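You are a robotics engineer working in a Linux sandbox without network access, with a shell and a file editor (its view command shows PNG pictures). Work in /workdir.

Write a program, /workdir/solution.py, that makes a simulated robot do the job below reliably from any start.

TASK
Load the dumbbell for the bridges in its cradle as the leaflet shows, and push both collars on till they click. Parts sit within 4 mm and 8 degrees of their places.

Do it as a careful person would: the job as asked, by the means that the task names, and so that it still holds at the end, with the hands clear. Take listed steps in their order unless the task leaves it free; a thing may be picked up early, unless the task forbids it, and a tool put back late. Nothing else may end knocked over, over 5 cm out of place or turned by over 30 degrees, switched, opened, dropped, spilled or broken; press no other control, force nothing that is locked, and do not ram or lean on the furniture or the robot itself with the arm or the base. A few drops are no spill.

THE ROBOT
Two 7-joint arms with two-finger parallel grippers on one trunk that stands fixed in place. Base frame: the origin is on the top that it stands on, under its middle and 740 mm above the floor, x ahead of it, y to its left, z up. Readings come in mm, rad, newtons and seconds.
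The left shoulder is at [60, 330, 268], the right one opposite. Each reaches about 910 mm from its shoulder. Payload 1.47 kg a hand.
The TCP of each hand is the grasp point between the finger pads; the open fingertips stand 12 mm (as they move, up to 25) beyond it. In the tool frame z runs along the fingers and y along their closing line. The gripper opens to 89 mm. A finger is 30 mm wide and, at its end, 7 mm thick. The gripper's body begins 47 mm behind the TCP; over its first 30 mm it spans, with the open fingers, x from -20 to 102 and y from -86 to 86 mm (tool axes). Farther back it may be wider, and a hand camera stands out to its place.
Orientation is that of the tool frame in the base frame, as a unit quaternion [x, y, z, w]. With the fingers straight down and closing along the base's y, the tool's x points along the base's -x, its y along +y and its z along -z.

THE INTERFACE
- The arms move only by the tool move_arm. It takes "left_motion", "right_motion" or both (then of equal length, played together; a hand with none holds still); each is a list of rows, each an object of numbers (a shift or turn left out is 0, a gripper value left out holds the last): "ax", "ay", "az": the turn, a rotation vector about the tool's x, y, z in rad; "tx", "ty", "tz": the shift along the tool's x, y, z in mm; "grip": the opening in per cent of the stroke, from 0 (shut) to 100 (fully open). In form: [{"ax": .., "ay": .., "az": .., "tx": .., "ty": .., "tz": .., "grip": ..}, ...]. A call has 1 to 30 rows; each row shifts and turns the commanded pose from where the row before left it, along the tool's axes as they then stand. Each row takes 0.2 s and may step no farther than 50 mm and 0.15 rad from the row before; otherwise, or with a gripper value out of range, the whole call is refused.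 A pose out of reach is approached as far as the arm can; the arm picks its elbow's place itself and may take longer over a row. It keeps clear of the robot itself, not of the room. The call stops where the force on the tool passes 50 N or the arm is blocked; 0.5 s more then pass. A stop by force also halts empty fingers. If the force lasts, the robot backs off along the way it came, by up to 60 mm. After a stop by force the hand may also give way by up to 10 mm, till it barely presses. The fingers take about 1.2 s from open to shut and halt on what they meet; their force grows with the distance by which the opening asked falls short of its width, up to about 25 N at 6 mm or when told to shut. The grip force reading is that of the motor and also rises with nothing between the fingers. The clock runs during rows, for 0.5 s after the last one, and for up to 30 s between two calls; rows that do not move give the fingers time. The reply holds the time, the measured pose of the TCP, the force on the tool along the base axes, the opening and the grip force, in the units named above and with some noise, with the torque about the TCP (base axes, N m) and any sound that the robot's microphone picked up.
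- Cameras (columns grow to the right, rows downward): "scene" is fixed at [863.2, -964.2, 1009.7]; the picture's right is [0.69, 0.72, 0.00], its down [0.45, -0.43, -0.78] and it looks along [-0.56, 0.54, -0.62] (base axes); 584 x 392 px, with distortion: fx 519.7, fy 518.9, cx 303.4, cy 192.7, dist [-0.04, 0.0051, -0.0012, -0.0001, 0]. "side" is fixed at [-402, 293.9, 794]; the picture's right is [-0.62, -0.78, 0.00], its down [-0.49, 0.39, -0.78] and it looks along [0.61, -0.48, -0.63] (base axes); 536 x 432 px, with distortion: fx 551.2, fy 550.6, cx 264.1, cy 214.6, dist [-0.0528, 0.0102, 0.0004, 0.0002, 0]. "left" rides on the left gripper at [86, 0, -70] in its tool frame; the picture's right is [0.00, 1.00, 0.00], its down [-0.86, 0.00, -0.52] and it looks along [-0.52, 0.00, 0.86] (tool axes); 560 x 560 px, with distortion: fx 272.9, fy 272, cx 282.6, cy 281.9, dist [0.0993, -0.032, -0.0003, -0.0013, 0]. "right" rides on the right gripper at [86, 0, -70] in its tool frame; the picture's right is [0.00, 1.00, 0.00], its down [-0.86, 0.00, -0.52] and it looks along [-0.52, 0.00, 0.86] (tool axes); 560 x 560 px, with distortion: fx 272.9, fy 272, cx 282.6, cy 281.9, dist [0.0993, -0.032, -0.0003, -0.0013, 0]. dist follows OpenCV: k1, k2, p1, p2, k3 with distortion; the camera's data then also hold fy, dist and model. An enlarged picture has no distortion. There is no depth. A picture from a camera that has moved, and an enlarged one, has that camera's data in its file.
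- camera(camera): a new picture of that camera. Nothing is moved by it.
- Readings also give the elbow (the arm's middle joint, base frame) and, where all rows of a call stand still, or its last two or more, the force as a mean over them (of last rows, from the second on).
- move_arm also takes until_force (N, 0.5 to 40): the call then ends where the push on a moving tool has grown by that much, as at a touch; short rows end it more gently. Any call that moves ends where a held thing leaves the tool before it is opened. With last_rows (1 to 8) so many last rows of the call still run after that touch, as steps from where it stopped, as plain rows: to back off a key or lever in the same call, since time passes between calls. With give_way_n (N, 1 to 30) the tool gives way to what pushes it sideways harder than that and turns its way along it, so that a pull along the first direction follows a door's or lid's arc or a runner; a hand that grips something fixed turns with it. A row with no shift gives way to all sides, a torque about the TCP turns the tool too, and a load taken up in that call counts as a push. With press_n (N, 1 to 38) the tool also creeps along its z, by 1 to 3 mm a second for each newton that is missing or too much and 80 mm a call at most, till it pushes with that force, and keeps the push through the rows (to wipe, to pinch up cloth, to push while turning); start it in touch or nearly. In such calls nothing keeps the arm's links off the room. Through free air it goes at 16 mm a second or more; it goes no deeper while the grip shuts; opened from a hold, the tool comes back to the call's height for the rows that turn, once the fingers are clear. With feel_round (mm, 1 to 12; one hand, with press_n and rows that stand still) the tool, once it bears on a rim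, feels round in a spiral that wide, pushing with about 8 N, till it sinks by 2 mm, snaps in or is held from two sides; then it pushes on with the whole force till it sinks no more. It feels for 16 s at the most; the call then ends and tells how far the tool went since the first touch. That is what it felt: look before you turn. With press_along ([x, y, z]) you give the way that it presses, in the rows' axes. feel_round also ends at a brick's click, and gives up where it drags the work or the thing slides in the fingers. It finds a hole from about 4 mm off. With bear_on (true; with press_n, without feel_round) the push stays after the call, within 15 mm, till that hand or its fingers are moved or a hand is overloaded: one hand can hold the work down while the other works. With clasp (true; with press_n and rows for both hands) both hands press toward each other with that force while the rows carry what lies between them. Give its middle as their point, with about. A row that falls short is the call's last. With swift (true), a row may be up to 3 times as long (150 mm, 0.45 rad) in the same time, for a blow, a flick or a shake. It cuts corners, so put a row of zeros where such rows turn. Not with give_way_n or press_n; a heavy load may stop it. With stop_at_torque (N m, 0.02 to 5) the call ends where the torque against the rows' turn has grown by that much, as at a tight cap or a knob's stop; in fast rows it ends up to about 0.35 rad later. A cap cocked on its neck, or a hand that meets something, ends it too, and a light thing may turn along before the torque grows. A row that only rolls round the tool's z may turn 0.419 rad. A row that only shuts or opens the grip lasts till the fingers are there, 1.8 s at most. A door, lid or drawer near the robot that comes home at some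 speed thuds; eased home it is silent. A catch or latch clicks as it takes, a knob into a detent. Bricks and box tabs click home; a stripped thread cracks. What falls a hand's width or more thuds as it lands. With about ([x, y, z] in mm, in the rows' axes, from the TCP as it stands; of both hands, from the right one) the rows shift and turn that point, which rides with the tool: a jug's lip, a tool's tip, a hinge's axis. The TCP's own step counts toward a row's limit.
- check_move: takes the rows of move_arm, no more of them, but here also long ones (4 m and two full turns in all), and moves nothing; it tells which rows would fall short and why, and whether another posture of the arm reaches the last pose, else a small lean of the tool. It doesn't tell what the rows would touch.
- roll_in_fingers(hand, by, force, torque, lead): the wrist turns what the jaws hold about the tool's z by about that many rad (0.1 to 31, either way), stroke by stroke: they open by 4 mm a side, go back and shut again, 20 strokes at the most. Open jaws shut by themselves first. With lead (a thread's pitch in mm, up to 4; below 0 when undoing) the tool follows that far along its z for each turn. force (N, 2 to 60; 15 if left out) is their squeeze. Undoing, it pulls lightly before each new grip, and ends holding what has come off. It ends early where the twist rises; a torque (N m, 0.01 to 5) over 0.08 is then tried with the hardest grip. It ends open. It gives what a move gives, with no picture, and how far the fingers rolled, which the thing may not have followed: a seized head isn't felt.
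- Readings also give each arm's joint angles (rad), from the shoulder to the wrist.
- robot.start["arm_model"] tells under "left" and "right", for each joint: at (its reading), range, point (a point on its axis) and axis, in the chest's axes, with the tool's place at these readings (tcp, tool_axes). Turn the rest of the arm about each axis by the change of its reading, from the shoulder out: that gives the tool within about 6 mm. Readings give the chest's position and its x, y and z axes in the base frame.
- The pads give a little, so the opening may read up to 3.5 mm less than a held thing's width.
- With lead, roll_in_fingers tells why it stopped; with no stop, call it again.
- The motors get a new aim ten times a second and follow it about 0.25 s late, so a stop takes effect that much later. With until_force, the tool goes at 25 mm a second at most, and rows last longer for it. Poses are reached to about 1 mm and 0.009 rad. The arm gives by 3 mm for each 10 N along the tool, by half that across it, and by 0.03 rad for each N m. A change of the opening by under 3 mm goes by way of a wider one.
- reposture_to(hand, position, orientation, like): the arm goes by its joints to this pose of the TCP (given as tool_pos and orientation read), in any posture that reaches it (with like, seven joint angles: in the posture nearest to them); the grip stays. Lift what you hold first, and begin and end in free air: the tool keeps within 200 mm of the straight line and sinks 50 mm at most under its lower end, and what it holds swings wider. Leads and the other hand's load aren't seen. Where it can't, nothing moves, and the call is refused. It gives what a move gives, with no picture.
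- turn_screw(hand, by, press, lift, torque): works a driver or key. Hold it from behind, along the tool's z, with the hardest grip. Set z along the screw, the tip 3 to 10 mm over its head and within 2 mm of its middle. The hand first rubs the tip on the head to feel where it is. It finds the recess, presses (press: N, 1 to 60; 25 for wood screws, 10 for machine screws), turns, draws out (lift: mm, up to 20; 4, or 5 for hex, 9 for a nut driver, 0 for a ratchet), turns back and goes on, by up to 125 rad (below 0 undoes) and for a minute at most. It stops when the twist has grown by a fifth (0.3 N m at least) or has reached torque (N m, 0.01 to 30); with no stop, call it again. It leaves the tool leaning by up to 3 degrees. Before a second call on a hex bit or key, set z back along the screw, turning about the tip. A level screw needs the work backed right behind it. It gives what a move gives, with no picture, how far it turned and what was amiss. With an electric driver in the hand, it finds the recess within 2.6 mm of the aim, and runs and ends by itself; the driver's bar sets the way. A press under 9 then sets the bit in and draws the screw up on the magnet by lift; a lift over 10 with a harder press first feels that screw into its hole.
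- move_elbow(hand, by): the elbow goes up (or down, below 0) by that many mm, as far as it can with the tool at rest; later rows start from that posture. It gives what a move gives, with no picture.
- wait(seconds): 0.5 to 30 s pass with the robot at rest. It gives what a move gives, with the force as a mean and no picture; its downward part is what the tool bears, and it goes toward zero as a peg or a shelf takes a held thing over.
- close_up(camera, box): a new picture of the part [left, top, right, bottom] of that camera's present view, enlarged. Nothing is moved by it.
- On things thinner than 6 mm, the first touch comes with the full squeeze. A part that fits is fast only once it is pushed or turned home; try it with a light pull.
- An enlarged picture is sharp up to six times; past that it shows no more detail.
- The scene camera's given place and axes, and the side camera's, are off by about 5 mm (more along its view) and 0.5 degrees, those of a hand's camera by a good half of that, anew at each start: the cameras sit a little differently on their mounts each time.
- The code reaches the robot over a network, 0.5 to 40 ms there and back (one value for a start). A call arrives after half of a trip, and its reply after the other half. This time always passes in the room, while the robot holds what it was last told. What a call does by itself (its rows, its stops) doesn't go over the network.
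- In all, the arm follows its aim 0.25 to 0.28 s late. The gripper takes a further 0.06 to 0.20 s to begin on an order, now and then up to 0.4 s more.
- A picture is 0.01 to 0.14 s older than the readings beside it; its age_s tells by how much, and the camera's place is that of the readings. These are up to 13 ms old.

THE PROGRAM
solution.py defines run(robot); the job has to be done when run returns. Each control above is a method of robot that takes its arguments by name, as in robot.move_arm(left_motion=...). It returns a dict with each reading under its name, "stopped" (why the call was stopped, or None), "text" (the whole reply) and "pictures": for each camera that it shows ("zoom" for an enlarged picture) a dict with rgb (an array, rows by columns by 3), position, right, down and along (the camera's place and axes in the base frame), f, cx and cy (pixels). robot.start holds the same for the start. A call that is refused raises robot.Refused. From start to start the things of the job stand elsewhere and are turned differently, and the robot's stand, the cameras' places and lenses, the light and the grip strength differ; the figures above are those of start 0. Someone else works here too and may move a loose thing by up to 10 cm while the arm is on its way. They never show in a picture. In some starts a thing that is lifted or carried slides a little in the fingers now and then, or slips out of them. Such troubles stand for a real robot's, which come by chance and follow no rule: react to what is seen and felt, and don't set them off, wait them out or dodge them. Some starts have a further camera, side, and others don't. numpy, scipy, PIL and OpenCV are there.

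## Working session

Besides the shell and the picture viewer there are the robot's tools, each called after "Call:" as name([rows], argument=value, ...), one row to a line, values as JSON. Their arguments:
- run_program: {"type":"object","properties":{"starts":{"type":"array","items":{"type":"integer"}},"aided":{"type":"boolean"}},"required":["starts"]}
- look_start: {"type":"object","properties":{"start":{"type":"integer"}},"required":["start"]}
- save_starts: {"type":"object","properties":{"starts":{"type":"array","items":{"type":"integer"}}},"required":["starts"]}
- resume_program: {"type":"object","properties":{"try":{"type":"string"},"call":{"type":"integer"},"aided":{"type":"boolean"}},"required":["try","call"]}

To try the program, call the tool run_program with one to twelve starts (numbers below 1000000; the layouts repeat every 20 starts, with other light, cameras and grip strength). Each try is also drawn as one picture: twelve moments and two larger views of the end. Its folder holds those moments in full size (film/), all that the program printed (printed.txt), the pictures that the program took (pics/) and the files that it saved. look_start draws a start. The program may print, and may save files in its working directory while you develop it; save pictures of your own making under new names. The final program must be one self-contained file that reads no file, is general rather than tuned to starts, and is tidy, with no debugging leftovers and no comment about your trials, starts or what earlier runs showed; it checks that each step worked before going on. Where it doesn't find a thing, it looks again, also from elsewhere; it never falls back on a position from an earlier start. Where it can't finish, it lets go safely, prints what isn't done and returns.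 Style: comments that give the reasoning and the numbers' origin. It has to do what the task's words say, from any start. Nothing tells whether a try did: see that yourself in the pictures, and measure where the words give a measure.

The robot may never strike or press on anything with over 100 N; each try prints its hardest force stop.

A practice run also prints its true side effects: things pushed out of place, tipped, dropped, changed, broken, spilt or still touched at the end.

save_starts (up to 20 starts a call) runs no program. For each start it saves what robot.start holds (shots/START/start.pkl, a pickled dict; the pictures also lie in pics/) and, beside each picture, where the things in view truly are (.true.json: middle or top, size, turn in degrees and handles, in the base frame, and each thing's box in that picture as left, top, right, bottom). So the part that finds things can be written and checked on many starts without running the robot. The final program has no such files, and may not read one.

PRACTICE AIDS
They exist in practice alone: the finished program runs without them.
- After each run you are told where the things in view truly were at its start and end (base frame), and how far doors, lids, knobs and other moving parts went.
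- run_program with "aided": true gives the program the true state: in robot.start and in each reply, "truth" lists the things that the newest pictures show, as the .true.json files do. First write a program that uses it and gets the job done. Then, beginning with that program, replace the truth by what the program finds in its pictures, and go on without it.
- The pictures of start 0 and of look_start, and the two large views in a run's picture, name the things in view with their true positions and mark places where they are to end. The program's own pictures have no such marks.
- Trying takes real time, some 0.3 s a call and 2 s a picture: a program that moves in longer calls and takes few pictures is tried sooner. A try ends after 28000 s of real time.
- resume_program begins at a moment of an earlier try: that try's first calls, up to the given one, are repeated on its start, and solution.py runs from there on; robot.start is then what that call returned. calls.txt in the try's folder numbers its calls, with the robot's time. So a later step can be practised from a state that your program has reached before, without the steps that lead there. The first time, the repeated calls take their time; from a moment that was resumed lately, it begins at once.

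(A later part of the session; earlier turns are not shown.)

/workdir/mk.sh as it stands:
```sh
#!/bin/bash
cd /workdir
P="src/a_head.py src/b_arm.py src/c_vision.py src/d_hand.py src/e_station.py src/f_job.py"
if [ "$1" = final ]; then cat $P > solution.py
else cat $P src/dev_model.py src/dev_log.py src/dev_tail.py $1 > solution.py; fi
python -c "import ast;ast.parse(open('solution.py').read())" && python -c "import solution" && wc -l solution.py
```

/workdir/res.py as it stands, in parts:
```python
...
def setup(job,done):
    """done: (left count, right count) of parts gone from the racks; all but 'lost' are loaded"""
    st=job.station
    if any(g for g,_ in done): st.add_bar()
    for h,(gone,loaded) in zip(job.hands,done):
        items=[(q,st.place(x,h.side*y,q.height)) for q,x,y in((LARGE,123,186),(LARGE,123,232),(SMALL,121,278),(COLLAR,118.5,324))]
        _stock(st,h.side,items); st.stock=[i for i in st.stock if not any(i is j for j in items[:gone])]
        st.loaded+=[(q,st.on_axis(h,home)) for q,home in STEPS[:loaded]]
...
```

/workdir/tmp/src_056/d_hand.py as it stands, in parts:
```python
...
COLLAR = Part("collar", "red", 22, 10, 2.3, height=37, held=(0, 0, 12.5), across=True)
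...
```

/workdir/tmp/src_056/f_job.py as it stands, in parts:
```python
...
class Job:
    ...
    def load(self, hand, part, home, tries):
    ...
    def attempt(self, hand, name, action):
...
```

Call:
run_program(starts=[500,501,502,503,504,505,506,507,508,509])

```text
start 500: the program ran to its end; ended at 693 s after 450 calls; force stops 0; side effects: none; picture: runs/057_start500/film.png
truly, at the start (base frame, mm): dumbbell bar middle [228.0, -86.0, 20.0], turned 168.0 degrees; large weight plate middle [248.0, 86.0, 53.0], turned 180.0 degrees; large weight plate middle [248.0, 132.0, 53.0], turned -180.0 degrees; small weight plate middle [247.0, 178.0, 43.0], turned 180.0 degrees; large weight plate middle [248.0, -286.0, 53.0], turned 180.0 degrees; large weight plate middle [248.0, -332.0, 53.0], turned 180.0 degrees; small weight plate middle [243.0, -378.0, 43.0], turned 0.0 degrees; lock collar middle [243.0, 224.0, 37.0], turned 180.0 degrees; lock collar middle [243.0, -424.0, 37.0], turned 0.0 degrees; leaflet middle [419.0, -132.0, 133.0], turned -89.0 degrees; leaflet middle [671.0, -100.0, 133.0], turned 90.0 degrees
truly, at the end (base frame, mm): dumbbell bar middle [124.0, -99.0, 62.0], turned 0.0 degrees; large weight plate middle [124.0, -29.0, 60.0], turned -180.0 degrees; large weight plate middle [124.0, -18.0, 60.0], turned -180.0 degrees; small weight plate middle [124.0, -8.0, 60.0], turned -180.0 degrees; large weight plate middle [124.0, -170.0, 61.0], turned 180.0 degrees; large weight plate middle [124.0, -181.0, 61.0], turned 180.0 degrees; small weight plate middle [124.0, -191.0, 61.0], turned 180.0 degrees; lock collar middle [124.0, 9.0, 62.0], turned 0.0 degrees; lock collar middle [124.0, -207.0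, 62.0], turned -180.0 degrees; leaflet middle [419.0, -132.0, 133.0], turned -89.0 degrees
the bar: it slipped out of the fingers
the right small plate at 91 mm: it slipped out of the fingers
the left collar at 106 mm: it slid down to the fingertips
The dumbbell is loaded, and both collars clicked.

start 501: the program ran to its end; ended at 641 s after 418 calls; force stops 0; side effects: none; picture: runs/057_start501/film.png
truly, at the start (base frame, mm): dumbbell bar middle [240.0, -74.0, 20.0], turned 178.0 degrees; large weight plate middle [248.0, 136.0, 53.0], turned 180.0 degrees; large weight plate middle [248.0, 182.0, 53.0], turned 180.0 degrees; small weight plate middle [247.0, 228.0, 43.0], turned 180.0 degrees; large weight plate middle [247.0, -236.0, 53.0], turned 180.0 degrees; large weight plate middle [247.0, -282.0, 53.0], turned 180.0 degrees; small weight plate middle [243.0, -328.0, 43.0], turned 0.0 degrees; lock collar middle [243.0, 274.0, 37.0], turned 180.0 degrees; lock collar middle [243.0, -374.0, 37.0], turned 0.0 degrees; leaflet middle [415.0, -61.0, 133.0], turned -91.0 degrees
truly, at the end (base frame, mm): dumbbell bar middle [124.0, -50.0, 62.0], turned 180.0 degrees; large weight plate middle [124.0, 20.0, 60.0], turned 180.0 degrees; large weight plate middle [124.0, 31.0, 60.0], turned 180.0 degrees; small weight plate middle [124.0, 41.0, 60.0], turned 180.0 degrees; large weight plate middle [124.0, -121.0, 60.0], turned 180.0 degrees; large weight plate middle [124.0, -132.0, 60.0], turned 180.0 degrees; small weight plate middle [124.0, -142.0, 61.0], turned -180.0 degrees; lock collar middle [124.0, 57.0, 62.0], turned 0.0 degrees; lock collar middle [124.0, -158.0, 62.0], turned 180.0 degrees; leaflet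 middle [415.0, -61.0, 133.0], turned -91.0 degrees
the bar: it slipped out of the fingers
the right small plate at 91 mm: it slipped out of the fingers
The dumbbell is loaded, and both collars clicked.

start 502: the program ran to its end; ended at 625 s after 413 calls; force stops 0; side effects: none; picture: runs/057_start502/film.png
truly, at the start (base frame, mm): dumbbell bar middle [241.0, -37.0, 20.0], turned -168.0 degrees; large weight plate middle [248.0, 136.0, 53.0], turned 180.0 degrees; large weight plate middle [248.0, 182.0, 53.0], turned -180.0 degrees; small weight plate middle [247.0, 228.0, 43.0], turned 180.0 degrees; large weight plate middle [248.0, -236.0, 53.0], turned 180.0 degrees; large weight plate middle [248.0, -282.0, 53.0], turned 180.0 degrees; small weight plate middle [243.0, -328.0, 43.0], turned 0.0 degrees; lock collar middle [243.0, 274.0, 37.0], turned 180.0 degrees; lock collar middle [243.0, -374.0, 37.0], turned 0.0 degrees; leaflet middle [416.0, -50.0, 133.0], turned -90.0 degrees; leaflet middle [671.0, -50.0, 133.0], turned 90.0 degrees
truly, at the end (base frame, mm): dumbbell bar middle [124.0, -49.0, 62.0], turned -180.0 degrees; large weight plate middle [124.0, 22.0, 60.0], turned -180.0 degrees; large weight plate middle [124.0, 33.0, 60.0], turned -180.0 degrees; small weight plate middle [124.0, 43.0, 60.0], turned -180.0 degrees; large weight plate middle [124.0, -119.0, 60.0], turned -180.0 degrees; large weight plate middle [124.0, -130.0, 60.0], turned -180.0 degrees; small weight plate middle [124.0, -140.0, 60.0], turned -180.0 degrees; lock collar middle [124.0, 59.0, 62.0], turned 0.0 degrees; lock collar middle [125.0, -157.0, 62.0], turned -180.0 degrees; leaflet middle [416.0, -50.0, 133.0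], turned -90.0 degrees
the bar: the fingers met something on their way in
the right small plate at 91 mm: it slipped out of the fingers
The dumbbell is loaded, and both collars clicked.

start 503: the program ran to its end; ended at 62 s after 43 calls; force stops 0; side effects: none; picture: runs/057_start503/film.png
truly, at the start (base frame, mm): dumbbell bar middle [248.0, -156.0, 20.0], turned -164.0 degrees; large weight plate middle [248.0, 36.0, 53.0], turned 180.0 degrees; large weight plate middle [248.0, 82.0, 53.0], turned -180.0 degrees; small weight plate middle [247.0, 128.0, 43.0], turned 180.0 degrees; large weight plate middle [248.0, -336.0, 53.0], turned 180.0 degrees; large weight plate middle [248.0, -382.0, 53.0], turned 180.0 degrees; small weight plate middle [243.0, -428.0, 43.0], turned 0.0 degrees; lock collar middle [243.0, 174.0, 37.0], turned 180.0 degrees; lock collar middle [243.0, -474.0, 37.0], turned 0.0 degrees; leaflet middle [416.0, -150.0, 133.0], turned -90.0 degrees; leaflet middle [671.0, -150.0, 133.0], turned 90.0 degrees
truly, at the end (base frame, mm): dumbbell bar middle [248.0, -156.0, 20.0], turned -164.0 degrees; large weight plate middle [248.0, 36.0, 53.0], turned 180.0 degrees; large weight plate middle [248.0, 82.0, 53.0], turned -180.0 degrees; small weight plate middle [247.0, 128.0, 43.0], turned 180.0 degrees; large weight plate middle [248.0, -336.0, 53.0], turned 180.0 degrees; large weight plate middle [248.0, -382.0, 53.0], turned 180.0 degrees; small weight plate middle [243.0, -428.0, 43.0], turned 0.0 degrees; lock collar middle [243.0, 174.0, 37.0], turned 180.0 degrees; lock collar middle [243.0, -474.0, 37.0], turned 0.0 degrees; leaflet middle [416.0, -150.0, 133.0], turned -90.0 degrees
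Stopped: the right arm's pedestal leaves no room to put plates on the bar. Not in place: the bar, the left large plate at 70 mm, the right large plate at 70 mm, the left large plate at 81 mm, the right large plate at 81 mm, the left small plate at 91 mm, the right small plate at 91 mm, the left collar at 106 mm, the right collar at 106 mm.

start 504: the program ran to its end; ended at 636 s after 420 calls; force stops 0; side effects: none; picture: runs/057_start504/film.png
truly, at the start (base frame, mm): dumbbell bar middle [272.0, 7.0, 20.0], turned -175.0 degrees; large weight plate middle [248.0, 186.0, 53.0], turned 180.0 degrees; large weight plate middle [248.0, 232.0, 53.0], turned -180.0 degrees; small weight plate middle [247.0, 278.0, 43.0], turned 180.0 degrees; large weight plate middle [248.0, -186.0, 53.0], turned 180.0 degrees; large weight plate middle [248.0, -232.0, 53.0], turned 180.0 degrees; small weight plate middle [243.0, -278.0, 43.0], turned 0.0 degrees; lock collar middle [243.0, 324.0, 37.0], turned 180.0 degrees; lock collar middle [243.0, -324.0, 37.0], turned 0.0 degrees; leaflet middle [671.0, 0.0, 133.0], turned 90.0 degrees; leaflet middle [416.0, 0.0, 133.0], turned -90.0 degrees
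truly, at the end (base frame, mm): dumbbell bar middle [124.0, 1.0, 62.0], turned -180.0 degrees; large weight plate middle [124.0, 72.0, 60.0], turned -180.0 degrees; large weight plate middle [124.0, 83.0, 60.0], turned -180.0 degrees; small weight plate middle [124.0, 93.0, 60.0], turned -180.0 degrees; large weight plate middle [124.0, -69.0, 60.0], turned -180.0 degrees; large weight plate middle [124.0, -80.0, 60.0], turned -180.0 degrees; small weight plate middle [124.0, -90.0, 61.0], turned -180.0 degrees; lock collar middle [124.0, 109.0, 62.0], turned 0.0 degrees; lock collar middle [124.0, -107.0, 62.0], turned -180.0 degrees; leaflet middle [416.0, 0.0, 133.0], turned -90.0 degrees
the left collar at 106 mm: the collar is not home
The dumbbell is loaded, and both collars clicked.

start 505: the program ran to its end; ended at 940 s after 627 calls; force stops 0; side effects: none; picture: runs/057_start505/film.png
truly, at the start (base frame, mm): dumbbell bar middle [221.0, -78.0, 20.0], turned -173.0 degrees; large weight plate middle [248.0, 136.0, 53.0], turned 180.0 degrees; large weight plate middle [248.0, 182.0, 53.0], turned 180.0 degrees; small weight plate middle [247.0, 228.0, 43.0], turned 180.0 degrees; large weight plate middle [247.0, -236.0, 53.0], turned 180.0 degrees; large weight plate middle [247.0, -282.0, 53.0], turned 180.0 degrees; small weight plate middle [243.0, -328.0, 43.0], turned 0.0 degrees; lock collar middle [243.0, 274.0, 37.0], turned 180.0 degrees; lock collar middle [243.0, -374.0, 37.0], turned 0.0 degrees; leaflet middle [416.0, -50.0, 133.0], turned -90.0 degrees; leaflet middle [671.0, -50.0, 133.0], turned 90.0 degrees
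truly, at the end (base frame, mm): dumbbell bar middle [124.0, -50.0, 62.0], turned 0.0 degrees; large weight plate middle [124.0, 20.0, 61.0], turned 180.0 degrees; large weight plate middle [124.0, 31.0, 60.0], turned 180.0 degrees; small weight plate middle [124.0, 41.0, 60.0], turned 180.0 degrees; large weight plate middle [124.0, -121.0, 60.0], turned -180.0 degrees; large weight plate middle [124.0, -132.0, 61.0], turned -180.0 degrees; small weight plate middle [124.0, -142.0, 61.0], turned -180.0 degrees; lock collar middle [124.0, 57.0, 62.0], turned 180.0 degrees; lock collar middle [124.0, -158.0, 62.0], turned 180.0 degrees; leaflet middle [416.0, -50.0, 133.0], turned -90.0 degrees
the bar: it slipped out of the fingers
the bar: it slipped out of the fingers
the bar: the fingers did not close on it
the bar: the fingers did not close on it
the bar: the fingers did not close on it
the right large plate at 70 mm: it slid down to the fingertips
the left collar at 106 mm: it slid down to the fingertips
the left collar at 106 mm: the collar first had to be moved to where it can be gripped
The dumbbell is loaded, and both collars clicked.

start 506: the program ran to its end; ended at 571 s after 370 calls; force stops 0; side effects: none; picture: runs/057_start506/film.png
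truly, at the start (base frame, mm): dumbbell bar middle [252.0, -77.0, 20.0], turned -180.0 degrees; large weight plate middle [248.0, 136.0, 53.0], turned 180.0 degrees; large weight plate middle [248.0, 182.0, 53.0], turned -180.0 degrees; small weight plate middle [247.0, 228.0, 43.0], turned 180.0 degrees; large weight plate middle [248.0, -236.0, 53.0], turned 180.0 degrees; large weight plate middle [248.0, -282.0, 53.0], turned 180.0 degrees; small weight plate middle [243.0, -328.0, 43.0], turned 0.0 degrees; lock collar middle [243.0, 274.0, 37.0], turned 180.0 degrees; lock collar middle [243.0, -374.0, 37.0], turned 0.0 degrees; leaflet middle [416.0, -50.0, 133.0], turned -90.0 degrees
truly, at the end (base frame, mm): dumbbell bar middle [124.0, -50.0, 62.0], turned -180.0 degrees; large weight plate middle [124.0, 20.0, 60.0], turned 180.0 degrees; large weight plate middle [124.0, 31.0, 60.0], turned 180.0 degrees; small weight plate middle [124.0, 41.0, 60.0], turned 180.0 degrees; large weight plate middle [124.0, -121.0, 60.0], turned -180.0 degrees; large weight plate middle [124.0, -132.0, 60.0], turned -180.0 degrees; small weight plate middle [124.0, -142.0, 61.0], turned -180.0 degrees; lock collar middle [124.0, 57.0, 62.0], turned 0.0 degrees; lock collar middle [124.0, -158.0, 62.0], turned -180.0 degrees; leaflet middle [416.0, -50.0, 133.0], turned -90.0 degrees
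The dumbbell is loaded, and both collars clicked.

start 507: the program ran to its end; ended at 576 s after 370 calls; force stops 0; side effects: none; picture: runs/057_start507/film.png
truly, at the start (base frame, mm): dumbbell bar middle [229.0, -65.0, 20.0], turned -178.0 degrees; large weight plate middle [248.0, 136.0, 53.0], turned 180.0 degrees; large weight plate middle [248.0, 182.0, 53.0], turned 180.0 degrees; small weight plate middle [247.0, 228.0, 43.0], turned 180.0 degrees; large weight plate middle [247.0, -236.0, 53.0], turned 180.0 degrees; large weight plate middle [247.0, -282.0, 53.0], turned 180.0 degrees; small weight plate middle [243.0, -328.0, 43.0], turned 0.0 degrees; lock collar middle [243.0, 274.0, 37.0], turned 180.0 degrees; lock collar middle [243.0, -374.0, 37.0], turned 0.0 degrees; leaflet middle [415.0, -67.0, 133.0], turned -89.0 degrees; leaflet middle [671.0, -50.0, 133.0], turned 90.0 degrees
truly, at the end (base frame, mm): dumbbell bar middle [124.0, -50.0, 62.0], turned 180.0 degrees; large weight plate middle [124.0, 21.0, 60.0], turned 180.0 degrees; large weight plate middle [124.0, 32.0, 60.0], turned 180.0 degrees; small weight plate middle [124.0, 42.0, 60.0], turned 180.0 degrees; large weight plate middle [124.0, -120.0, 60.0], turned 180.0 degrees; large weight plate middle [124.0, -131.0, 60.0], turned 180.0 degrees; small weight plate middle [124.0, -141.0, 61.0], turned 180.0 degrees; lock collar middle [124.0, 58.0, 62.0], turned 0.0 degrees; lock collar middle [124.0, -157.0, 62.0], turned 180.0 degrees; leaflet middle [415.0, -67.0, 133.0], turned -89.0 degrees
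The dumbbell is loaded, and both collars clicked.

start 508: the program ran to its end; ended at 586 s after 382 calls; force stops 0; side effects: none; picture: runs/057_start508/film.png
truly, at the start (base frame, mm): dumbbell bar middle [268.0, -14.0, 20.0], turned -176.0 degrees; large weight plate middle [248.0, 186.0, 53.0], turned 180.0 degrees; large weight plate middle [248.0, 232.0, 53.0], turned 180.0 degrees; small weight plate middle [247.0, 278.0, 43.0], turned 180.0 degrees; large weight plate middle [248.0, -186.0, 53.0], turned 180.0 degrees; large weight plate middle [247.0, -232.0, 53.0], turned 180.0 degrees; small weight plate middle [243.0, -278.0, 43.0], turned 0.0 degrees; lock collar middle [243.0, 324.0, 37.0], turned 180.0 degrees; lock collar middle [243.0, -324.0, 37.0], turned 0.0 degrees; leaflet middle [416.0, 18.0, 133.0], turned -91.0 degrees
truly, at the end (base frame, mm): dumbbell bar middle [124.0, 0.0, 62.0], turned 180.0 degrees; large weight plate middle [124.0, 71.0, 60.0], turned 180.0 degrees; large weight plate middle [124.0, 82.0, 60.0], turned 180.0 degrees; small weight plate middle [124.0, 92.0, 60.0], turned 180.0 degrees; large weight plate middle [124.0, -71.0, 60.0], turned 180.0 degrees; large weight plate middle [124.0, -82.0, 60.0], turned 180.0 degrees; small weight plate middle [124.0, -92.0, 61.0], turned 180.0 degrees; lock collar middle [125.0, 108.0, 62.0], turned 0.0 degrees; lock collar middle [124.0, -108.0, 62.0], turned 180.0 degrees; leaflet middle [416.0, 18.0, 133.0], turned -91.0 degrees
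The dumbbell is loaded, and both collars clicked.

start 509: the program ran to its end; ended at 611 s after 404 calls; force stops 0; side effects: none; picture: runs/057_start509/film.png
truly, at the start (base frame, mm): dumbbell bar middle [236.0, -44.0, 20.0], turned 176.0 degrees; large weight plate middle [248.0, 136.0, 53.0], turned 180.0 degrees; large weight plate middle [248.0, 182.0, 53.0], turned -180.0 degrees; small weight plate middle [247.0, 228.0, 43.0], turned 180.0 degrees; large weight plate middle [248.0, -236.0, 53.0], turned 180.0 degrees; large weight plate middle [248.0, -282.0, 53.0], turned 180.0 degrees; small weight plate middle [243.0, -328.0, 43.0], turned 0.0 degrees; lock collar middle [243.0, 274.0, 37.0], turned 180.0 degrees; lock collar middle [243.0, -374.0, 37.0], turned 0.0 degrees; leaflet middle [413.0, -34.0, 133.0], turned -91.0 degrees; leaflet middle [671.0, -50.0, 133.0], turned 90.0 degrees
truly, at the end (base frame, mm): dumbbell bar middle [124.0, -49.0, 62.0], turned 180.0 degrees; large weight plate middle [124.0, 21.0, 60.0], turned 180.0 degrees; large weight plate middle [124.0, 32.0, 60.0], turned 180.0 degrees; small weight plate middle [124.0, 42.0, 60.0], turned 180.0 degrees; large weight plate middle [124.0, -120.0, 60.0], turned 180.0 degrees; large weight plate middle [124.0, -131.0, 60.0], turned 180.0 degrees; small weight plate middle [124.0, -141.0, 61.0], turned 180.0 degrees; lock collar middle [104.0, 136.0, 10.0], turned 91.0 degrees; lock collar middle [124.0, -157.0, 62.0], turned 180.0 degrees; leaflet middle [413.0, -34.0, 133.0], turned -91.0 degrees
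the left collar at 106 mm: it slipped out of the fingers
the left collar at 106 mm: the arm cannot get there
the left collar at 106 mm: the fingers met something on their way in
Stopped: the collar is where the fingers have no room. Not in place: the left collar at 106 mm.
```

```bash
cd /workdir; cp solution.py tmp/baseline_057.py; ./mk.sh
```

```text
1310 solution.py
```

Call:
run_program(starts=[509,505,504], aided=true)

```text
start 509: the program ran to its end; ended at 823 s after 537 calls; force stops 0; side effects: none; picture: runs/058_start509/film.png
truly, at the start (base frame, mm): dumbbell bar middle [236.0, -44.0, 20.0], turned 176.0 degrees; large weight plate middle [248.0, 136.0, 53.0], turned 180.0 degrees; large weight plate middle [248.0, 182.0, 53.0], turned -180.0 degrees; small weight plate middle [247.0, 228.0, 43.0], turned 180.0 degrees; large weight plate middle [248.0, -236.0, 53.0], turned 180.0 degrees; large weight plate middle [248.0, -282.0, 53.0], turned 180.0 degrees; small weight plate middle [243.0, -328.0, 43.0], turned 0.0 degrees; lock collar middle [243.0, 274.0, 37.0], turned 180.0 degrees; lock collar middle [243.0, -374.0, 37.0], turned 0.0 degrees; leaflet middle [413.0, -34.0, 133.0], turned -91.0 degrees; leaflet middle [671.0, -50.0, 133.0], turned 90.0 degrees
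truly, at the end (base frame, mm): dumbbell bar middle [124.0, -49.0, 62.0], turned 180.0 degrees; large weight plate middle [125.0, 22.0, 60.0], turned 180.0 degrees; large weight plate middle [125.0, 33.0, 60.0], turned 180.0 degrees; small weight plate middle [125.0, 43.0, 60.0], turned 180.0 degrees; large weight plate middle [124.0, -119.0, 60.0], turned 180.0 degrees; large weight plate middle [124.0, -130.0, 60.0], turned 180.0 degrees; small weight plate middle [124.0, -140.0, 61.0], turned 180.0 degrees; lock collar middle [125.0, 59.0, 62.0], turned 180.0 degrees; lock collar middle [124.0, -157.0, 62.0], turned 180.0 degrees; leaflet middle [413.0, -34.0, 133.0], turned -91.0 degrees
the left large plate at 70 mm: it slipped out of the fingers
the left large plate at 81 mm: it slid down to the fingertips
the left small plate at 91 mm: it slipped out of the fingers
the left collar at 106 mm: it slid down to the fingertips
the left collar at 106 mm: it slid down to the fingertips
the left collar at 106 mm: the collar first had to be moved to where it can be gripped
The dumbbell is loaded, and both collars clicked.
calls 537 maxW 386

start 505: the program ran to its end; ended at 664 s after 445 calls; force stops 0; side effects: none; picture: runs/058_start505/film.png
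truly, at the start (base frame, mm): dumbbell bar middle [221.0, -78.0, 20.0], turned -173.0 degrees; large weight plate middle [248.0, 136.0, 53.0], turned 180.0 degrees; large weight plate middle [248.0, 182.0, 53.0], turned 180.0 degrees; small weight plate middle [247.0, 228.0, 43.0], turned 180.0 degrees; large weight plate middle [247.0, -236.0, 53.0], turned 180.0 degrees; large weight plate middle [247.0, -282.0, 53.0], turned 180.0 degrees; small weight plate middle [243.0, -328.0, 43.0], turned 0.0 degrees; lock collar middle [243.0, 274.0, 37.0], turned 180.0 degrees; lock collar middle [243.0, -374.0, 37.0], turned 0.0 degrees; leaflet middle [416.0, -50.0, 133.0], turned -90.0 degrees; leaflet middle [671.0, -50.0, 133.0], turned 90.0 degrees
truly, at the end (base frame, mm): dumbbell bar middle [124.0, -49.0, 62.0], turned 0.0 degrees; large weight plate middle [124.0, 21.0, 61.0], turned -180.0 degrees; large weight plate middle [124.0, 32.0, 60.0], turned -180.0 degrees; small weight plate middle [124.0, 42.0, 60.0], turned -180.0 degrees; large weight plate middle [124.0, -120.0, 61.0], turned -180.0 degrees; large weight plate middle [124.0, -131.0, 60.0], turned -180.0 degrees; small weight plate middle [124.0, -141.0, 61.0], turned -180.0 degrees; lock collar middle [124.0, 58.0, 62.0], turned 0.0 degrees; lock collar middle [124.0, -157.0, 62.0], turned -180.0 degrees; leaflet middle [416.0, -50.0, 133.0], turned -90.0 degrees
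the bar: it slipped out of the fingers
the left large plate at 81 mm: it slid down to the fingertips
The dumbbell is loaded, and both collars clicked.
calls 445 maxW 370

start 504: the program ran to its end; ended at 588 s after 388 calls; force stops 0; side effects: none; picture: runs/058_start504/film.png
truly, at the start (base frame, mm): dumbbell bar middle [272.0, 7.0, 20.0], turned -175.0 degrees; large weight plate middle [248.0, 186.0, 53.0], turned 180.0 degrees; large weight plate middle [248.0, 232.0, 53.0], turned -180.0 degrees; small weight plate middle [247.0, 278.0, 43.0], turned 180.0 degrees; large weight plate middle [248.0, -186.0, 53.0], turned 180.0 degrees; large weight plate middle [248.0, -232.0, 53.0], turned 180.0 degrees; small weight plate middle [243.0, -278.0, 43.0], turned 0.0 degrees; lock collar middle [243.0, 324.0, 37.0], turned 180.0 degrees; lock collar middle [243.0, -324.0, 37.0], turned 0.0 degrees; leaflet middle [671.0, 0.0, 133.0], turned 90.0 degrees; leaflet middle [416.0, 0.0, 133.0], turned -90.0 degrees
truly, at the end (base frame, mm): dumbbell bar middle [124.0, 0.0, 62.0], turned 180.0 degrees; large weight plate middle [124.0, 71.0, 60.0], turned 180.0 degrees; large weight plate middle [124.0, 82.0, 60.0], turned 180.0 degrees; small weight plate middle [124.0, 92.0, 60.0], turned 180.0 degrees; large weight plate middle [124.0, -70.0, 60.0], turned 180.0 degrees; large weight plate middle [124.0, -81.0, 60.0], turned 180.0 degrees; small weight plate middle [124.0, -91.0, 61.0], turned 180.0 degrees; lock collar middle [124.0, 108.0, 62.0], turned 0.0 degrees; lock collar middle [124.0, -107.0, 62.0], turned 180.0 degrees; leaflet middle [416.0, 0.0, 133.0], turned -90.0 degrees
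The dumbbell is loaded, and both collars clicked.
calls 388 maxW 392
```

```bash
cd /workdir; cp tmp/baseline_057.py solution.py; tail -75 runs/057_start509/calls.txt | awk '{printf "%s:%s ",$1,substr($4,1,4)}'; echo; ls runs/057_start509/pics | tail -30 | grep png | tr '\n' ' '; awk '/^[0-9]+ /{n=$1} /PRINT|FIT locate/{print n,$0}' runs/058_start509/log.txt | cut -c1-190
```

```text
329:move 330:move 331:move 332:wait 333:clos 334:move 335:move 336:wait 337:clos 338:move 339:move 340:wait 341:clos 342:move 343:move 344:move 345:wait 346:move 347:wait 348:move 349:move 350:repo 351:repo 352:wait 353:clos 354:repo 355:wait 356:clos 357:repo 358:wait 359:clos 360:repo 361:wait 362:clos 363:move 364:move 365:move 366:repo 367:wait 368:clos 369:repo 370:wait 371:clos 372:repo 373:wait 374:clos 375:repo 376:wait 377:clos 378:move 379:repo 380:repo 381:wait 382:clos 383:move 384:move 385:move 386:move 387:repo 388:repo 389:wait 390:clos 391:repo 392:wait 393:clos 394:repo 395:wait 396:clos 397:repo 398:wait 399:clos 400:move 401:move 402:move 403:move 
382_zoom.png 386_zoom.png 399_zoom.png 402_zoom.png 405_zoom.png 408_zoom.png 416_zoom.png 419_zoom.png 422_zoom.png 425_zoom.png 430_zoom.png 439_zoom.png 442_zoom.png 445_zoom.png 448_zoom.png 77     PRINT the left large plate at 70 mm: it slipped out of the fingers
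91     FIT locate v17 [248.04 136.21  52.26] moved [ 0.92 -1.66 -0.74] axis [ 0.01  1.   -0.  ] share 0.76 [('large', [247.0, 136.0, 53.0], 180.0, 90)]
205     PRINT the left large plate at 81 mm: it slid down to the fingertips
221     FIT locate v36 [248.02 181.74  52.33] moved [ 0.43  0.79 -0.67] axis [ 0.01  1.   -0.  ] share 0.81 [('large', [247.0, 182.0, 53.0], 180.0, 90)]
265     PRINT the left small plate at 91 mm: it slipped out of the fingers
279     FIT locate v45 [245.2  227.92  42.5 ] moved [1.2  0.22 1.5 ] axis [ 0.01  1.   -0.01] share 0.61 [('small', [245.0, 228.0, 43.0], 178.0, 90)]
399     PRINT the left collar at 106 mm: it slid down to the fingertips
415     FIT locate v63 [245.23 273.49  36.97] moved [-0.61 -0.87 -1.03] axis [-0.  1. -0.] share 0.86 [('lock', [245.0, 274.0, 37.0], 180.0, 90)]
433     PRINT the left collar at 106 mm: it slid down to the fingertips
451     FIT locate v71 [221.84  67.96   9.64] moved [-1.6   0.87 -4.36] axis [0.01 0.   1.  ] share 0.95 [('lock', [221.0, 68.0, 10.0], -110.0, 0)]
475     PRINT the left collar at 106 mm: the collar first had to be moved to where it can be gripped
491     FIT locate v76 [246.2   60.74  21.5 ] moved [-0.4   0.89 -1.5 ] axis [0. 1. 0.] share 1.00 [('lock', [246.0, 61.0, 22.0], 0.0, 90)]
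537     PRINT The dumbbell is loaded, and both collars clicked.
537     PRINT calls 537 maxW 386
```

View /workdir/runs/057_start509/film.png

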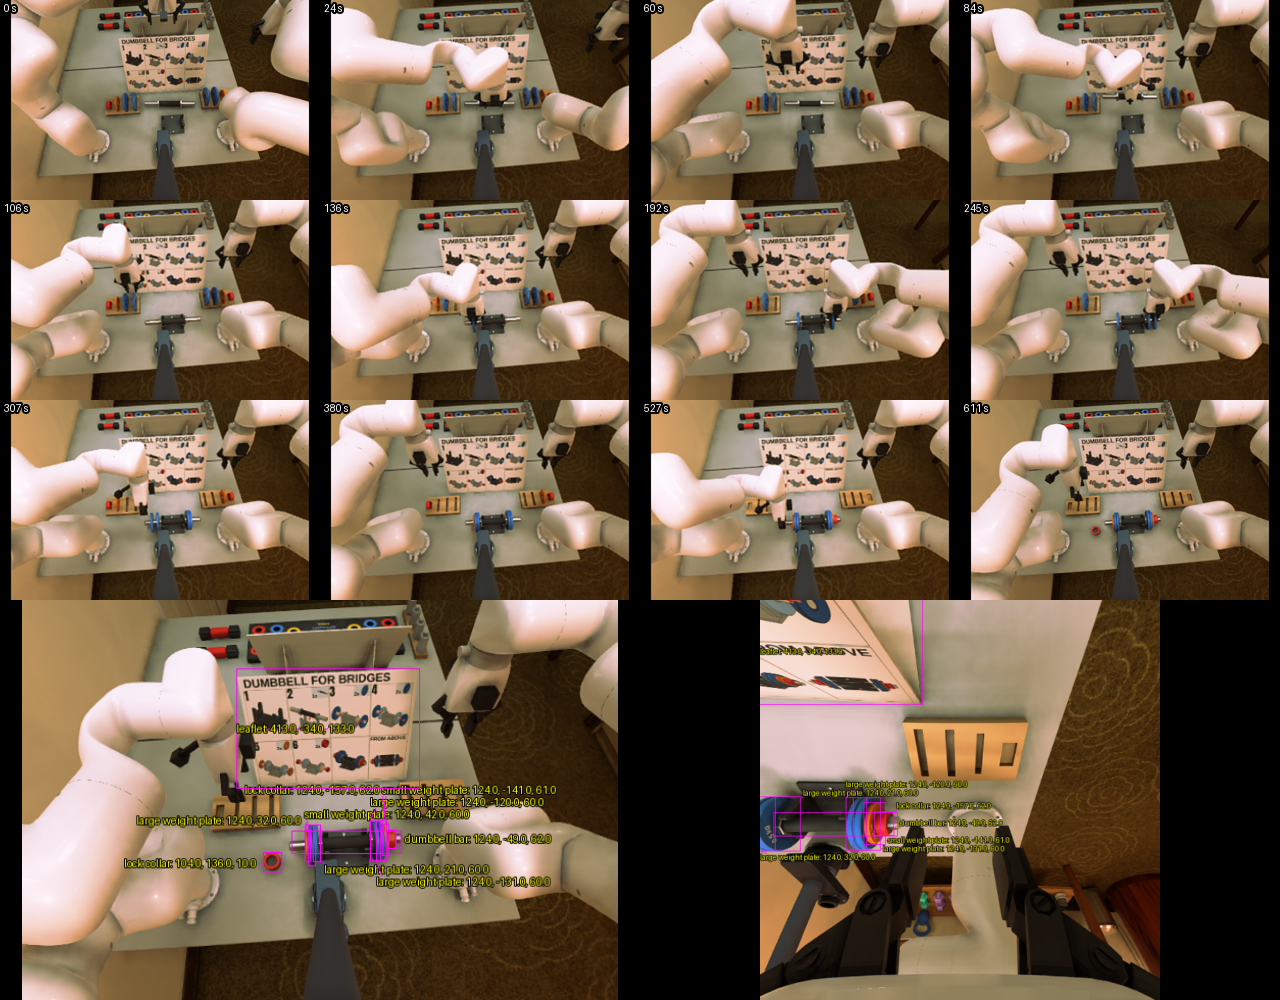

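```bash
cd /workdir; cat > tmp/b1.py <<'E'
def body(job,spy):
    setup(job,[(4,3),(4,4)])
    h=job.left; job.missing.append('x'); job.attempt(h,'x',lambda t: job.load(h,COLLAR,106.5,1))
E
python res.py 058_start509 tmp/b1.py
```

```text
1333 solution.py
[124.8984352531646, -49.78506788873906, 0.0]
```

Call:
resume_program(try="057_start509", call=349, aided=true)

```text
start 509: the program ran to its end; ended at 733 s after 142 calls; force stops 0; side effects: none; picture: runs/059_start509/film.png
truly, at the start (base frame, mm): dumbbell bar middle [236.0, -44.0, 20.0], turned 176.0 degrees; large weight plate middle [248.0, 136.0, 53.0], turned 180.0 degrees; large weight plate middle [248.0, 182.0, 53.0], turned -180.0 degrees; small weight plate middle [247.0, 228.0, 43.0], turned 180.0 degrees; large weight plate middle [248.0, -236.0, 53.0], turned 180.0 degrees; large weight plate middle [248.0, -282.0, 53.0], turned 180.0 degrees; small weight plate middle [243.0, -328.0, 43.0], turned 0.0 degrees; lock collar middle [243.0, 274.0, 37.0], turned 180.0 degrees; lock collar middle [243.0, -374.0, 37.0], turned 0.0 degrees; leaflet middle [413.0, -34.0, 133.0], turned -91.0 degrees; leaflet middle [671.0, -50.0, 133.0], turned 90.0 degrees
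truly, at the end (base frame, mm): dumbbell bar middle [124.0, -49.0, 62.0], turned 180.0 degrees; large weight plate middle [124.0, 21.0, 60.0], turned 180.0 degrees; large weight plate middle [124.0, 32.0, 60.0], turned 180.0 degrees; small weight plate middle [124.0, 42.0, 60.0], turned 180.0 degrees; large weight plate middle [124.0, -120.0, 60.0], turned 180.0 degrees; large weight plate middle [124.0, -131.0, 60.0], turned 180.0 degrees; small weight plate middle [124.0, -141.0, 61.0], turned 180.0 degrees; lock collar middle [104.0, 136.0, 10.0], turned 91.0 degrees; lock collar middle [124.0, -157.0, 62.0], turned 180.0 degrees; leaflet middle [413.0, -34.0, 133.0], turned -91.0 degrees
x: the arm cannot get there
x: the fingers met something on their way in
x: the fingers met something on their way in
x: the fingers met something on their way in
x: the fingers met something on their way in
x: the fingers met something on their way in
Not done: Trouble('the collar is where the fingers have no room')
calls 139 maxW 381
```

```bash
cd /workdir; cp tmp/baseline_057.py solution.py; d=$(ls -d runs/059*); grep -v -E 'close_up|wait' $d/log.txt | cut -c1-330 | head -40
```

```text
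1 537s repo l [234.9, 139.8, 208.9] F [0.7, 0.0, -0.6] M [-0.02, 0.02, 0.0] w 33.9 q [-0.15 -0.7   0.69  2.53  0.52  1.51  0.99] W344  
2 538s repo l [301.1, 199.8, 259.9] F [0.1, -0.3, -0.1] M [0.0, -0.02, -0.02] w 33.9 q [-0.25 -0.67  0.53  2.42  0.35  1.51  0.09] W346  
5 542s repo l [235.5, 105.8, 199.8] F [-0.2, 0.3, 0.3] M [-0.04, 0.01, 0.03] w 33.9 q [-0.03 -0.7   0.72  2.56  0.54  1.36 -1.22] W355  
8 546s repo l [270.4, 141.0, 200.2] F [-0.7, 0.3, 0.0] M [0.0, -0.01, 0.0] w 33.9 q [-0.12 -0.66  0.67  2.56  0.48  1.34  0.24] W350  
11 550s repo l [235.6, 175.4, 200.2] F [-0.2, 0.1, 0.7] M [-0.03, 0.0, -0.01] w 33.9 q [-0.14 -0.9   0.64  2.67  0.52  1.47  1.7 ] W342  
    FIT locate v3 [104.27 136.82   9.33] moved [ 0.99 -1.29  1.33] axis [0.02 0.   1.  ] share 0.97 [('lock', [104.0, 136.0, 10.0], 91.0, 180)]
14 557s move l [235.6, 175.3, 200.2] F [0.6, -0.3, 0.4] M [0.02, 0.0, -0.02] w 54.1 q [-0.14 -0.89  0.64  2.67  0.52  1.47  1.7 ] W342  
15 reposture_to REFUSED it found no way there; nothing moved
    PRINT x: the arm cannot get there
16 558s move l [235.6, 175.3, 200.1] F [-0.9, -1.6, 0.1] M [0.01, -0.04, -0.03] w 64.1 q [-0.14 -0.89  0.64  2.67  0.52  1.47  1.7 ] W342  
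17 559s move l [235.6, 175.3, 200.1] F [0.0, 0.3, -0.8] M [-0.01, 0.01, -0.02] w 64.1 q [-0.14 -0.89  0.64  2.67  0.52  1.47  1.7 ] W342  
18 561s repo l [301.0, 199.3, 260.4] F [0.4, 0.1, -0.1] M [0.02, -0.01, 0.03] w 64.1 q [-0.25 -0.68  0.53  2.42  0.35  1.51  0.1 ] W346  
21 565s repo l [234.8, 104.8, 200.0] F [1.1, 0.6, 0.3] M [-0.02, 0.02, -0.01] w 64.1 q [-0.03 -0.7   0.72  2.55  0.55  1.36 -1.22] W355  
24 569s repo l [270.4, 140.3, 199.8] F [0.2, -0.2, 0.4] M [-0.02, 0.01, -0.03] w 64.1 q [-0.13 -0.66  0.68  2.55  0.48  1.34  0.24] W348  
27 573s repo l [235.9, 175.3, 200.2] F [0.7, -0.2, 0.6] M [-0.01, 0.02, -0.02] w 64.1 q [-0.14 -0.9   0.64  2.67  0.52  1.46  1.7 ] W342  
    FIT locate v7 [104.07 136.9    9.13] moved [ 0.8  -0.55  1.13] axis [0.03 0.   1.  ] share 0.96 [('lock', [104.0, 136.0, 10.0], 91.0, 180)]
30 580s move l [235.9, 175.3, 200.1] F [-0.2, 0.4, 0.5] M [0.02, 0.02, 0.02] w 54.2 q [-0.14 -0.9   0.64  2.67  0.52  1.46  1.7 ] W342  
31 582s repo l [183.6, 148.4, 147.0] F [-0.7, -0.6, 0.9] M [0.05, 0.02, -0.02] w 54.2 q [-0.04 -0.79  0.81  2.72  0.59  1.43  0.82] W344  
32 583s repo l [132.3, 121.7, 94.7] F [0.4, 0.5, -0.6] M [0.01, -0.04, 0.03] w 54.2 q [ 0.44 -0.35  0.6   2.74  0.43  1.16  0.17] W373  
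    FIT confirm v8 [105.67 135.39  10.5 ] moved [ 1.6  -1.52  0.  ] axis [0.03 0.   1.  ] share 0.99 [('lock', [104.0, 136.0, 10.0], 91.0, 180)]
35 586s move l [120.4, 128.1, 63.1] F [0.6, -0.8, -0.4] M [-0.01, 0.02, 0.0] w 54.2 q [ 0.45 -0.29  0.64  2.81  0.47  1.03  0.18] W360  
36 587s move l [114.8, 131.4, 51.1] F [-0.1, 0.0, -0.4] M [0.01, -0.02, -0.01] w 54.2 q [ 0.46 -0.26  0.65  2.83  0.48  0.98  0.18] W355 stopped in row 4 (left hand): UNTIL; the commanded pose now lies on the row's line, as far along as the tool g 
    PRINT x: the fingers met something on their way in
37 588s move l [114.8, 131.4, 51.1] F [-0.2, 0.3, 0.0] M [-0.03, 0.0, -0.01] w 64.0 q [ 0.46 -0.26  0.65  2.83  0.48  0.98  0.18] W355  
38 590s move l [149.9, 111.4, 131.7] F [-0.2, 1.1, -0.9] M [0.01, 0.01, 0.01] w 64.0 q [ 0.42 -0.38  0.56  2.64  0.39  1.29  0.18] W381  
39 591s repo l [225.1, 156.1, 195.7] F [-0.3, 0.0, 0.6] M [0.0, -0.02, 0.05] w 64.0 q [-0.12 -0.71  0.71  2.57  0.45  1.5   0.  ] W345  
40 593s repo l [300.4, 198.9, 259.7] F [1.4, -0.8, -0.3] M [-0.02, 0.01, -0.02] w 64.0 q [-0.26 -0.68  0.54  2.43  0.36  1.51  0.09] W344  
43 597s repo l [235.6, 106.2, 199.6] F [0.5, 0.1, -0.7] M [-0.01, 0.0, 0.0] w 64.0 q [-0.03 -0.71  0.72  2.56  0.55  1.36 -1.22] W355  
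46 601s repo l [270.4, 140.5, 200.1] F [0.0, -0.9, 0.3] M [0.01, 0.0, 0.0] w 64.0 q [-0.13 -0.66  0.68  2.55  0.48  1.34  0.24] W348  
49 605s repo l [236.0, 175.9, 200.0] F [0.0, -1.1, -0.9] M [0.0, 0.01, 0.01] w 64.0 q [-0.14 -0.89  0.63  2.67  0.52  1.46  1.7 ] W342  
    FIT locate v12 [104.32 136.83   9.25] moved [-0.95 -1.34 -1.75] axis [0.02 0.01 1.  ] share 0.97 [('lock', [104.0, 136.0, 10.0], 91.0, 180)]
52 612s move l [236.1, 175.8, 200.1] F [-1.3, 0.5, -0.4] M [0.0, 0.01, -0.01] w 54.2 q [-0.14 -0.89  0.63  2.67  0.52  1.46  1.7 ] W343  
53 614s repo l [184.3, 149.9, 147.0] F [0.7, 0.6, 0.8] M [-0.02, -0.04, 0.02] w 54.2 q [-0.04 -0.8   0.81  2.73  0.59  1.42  0.82] W345  
54 615s repo l [132.8, 122.8, 95.3] F [0.0, 0.0, 0.5] M [-0.01, 0.0, -0.03] w 54.2 q [ 0.42 -0.37  0.61  2.75  0.45  1.17  0.15] W374  
    FIT confirm v13 [105.34 135.53  10.48] moved [ 1.03 -1.3   0.  ] axis [0.02 0.01 1.  ] share 0.99 [('lock', [104.0, 136.0, 10.0], 91.0, 180)]
57 617s move l [119.3, 128.6, 63.1] F [-1.1, 0.1, 0.1] M [-0.02, 0.02, -0.02] w 54.2 q [ 0.44 -0.3   0.66  2.81  0.48  1.03  0.16] W360  
58 619s move l [110.7, 133.2, 41.6] F [-1.0, 1.1, 1.2] M [-0.12, -0.08, 0.01] w 54.2 q [ 0.45 -0.24  0.68  2.85  0.51  0.93  0.16] W350 stopped in row 6 (left hand): UNTIL; the commanded pose now lies on the row's line, as far along as the tool g 
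    PRINT x: the fingers met something on their way in
59 620s move l [110.7, 133.2, 41.6] F [0.1, 0.2, 0.2] M [0.01, 0.02, -0.01] w 64.1 q [ 0.45 -0.24  0.68  2.85  0.51  0.93  0.16] W350  
60 622s move l [145.8, 115.7, 123.6] F [-0.8, 1.0, -0.3] M [0.0, 0.01, 0.02] w 64.1 q [ 0.41 -0.4   0.58  2.67  0.41  1.26  0.16] W381  
```

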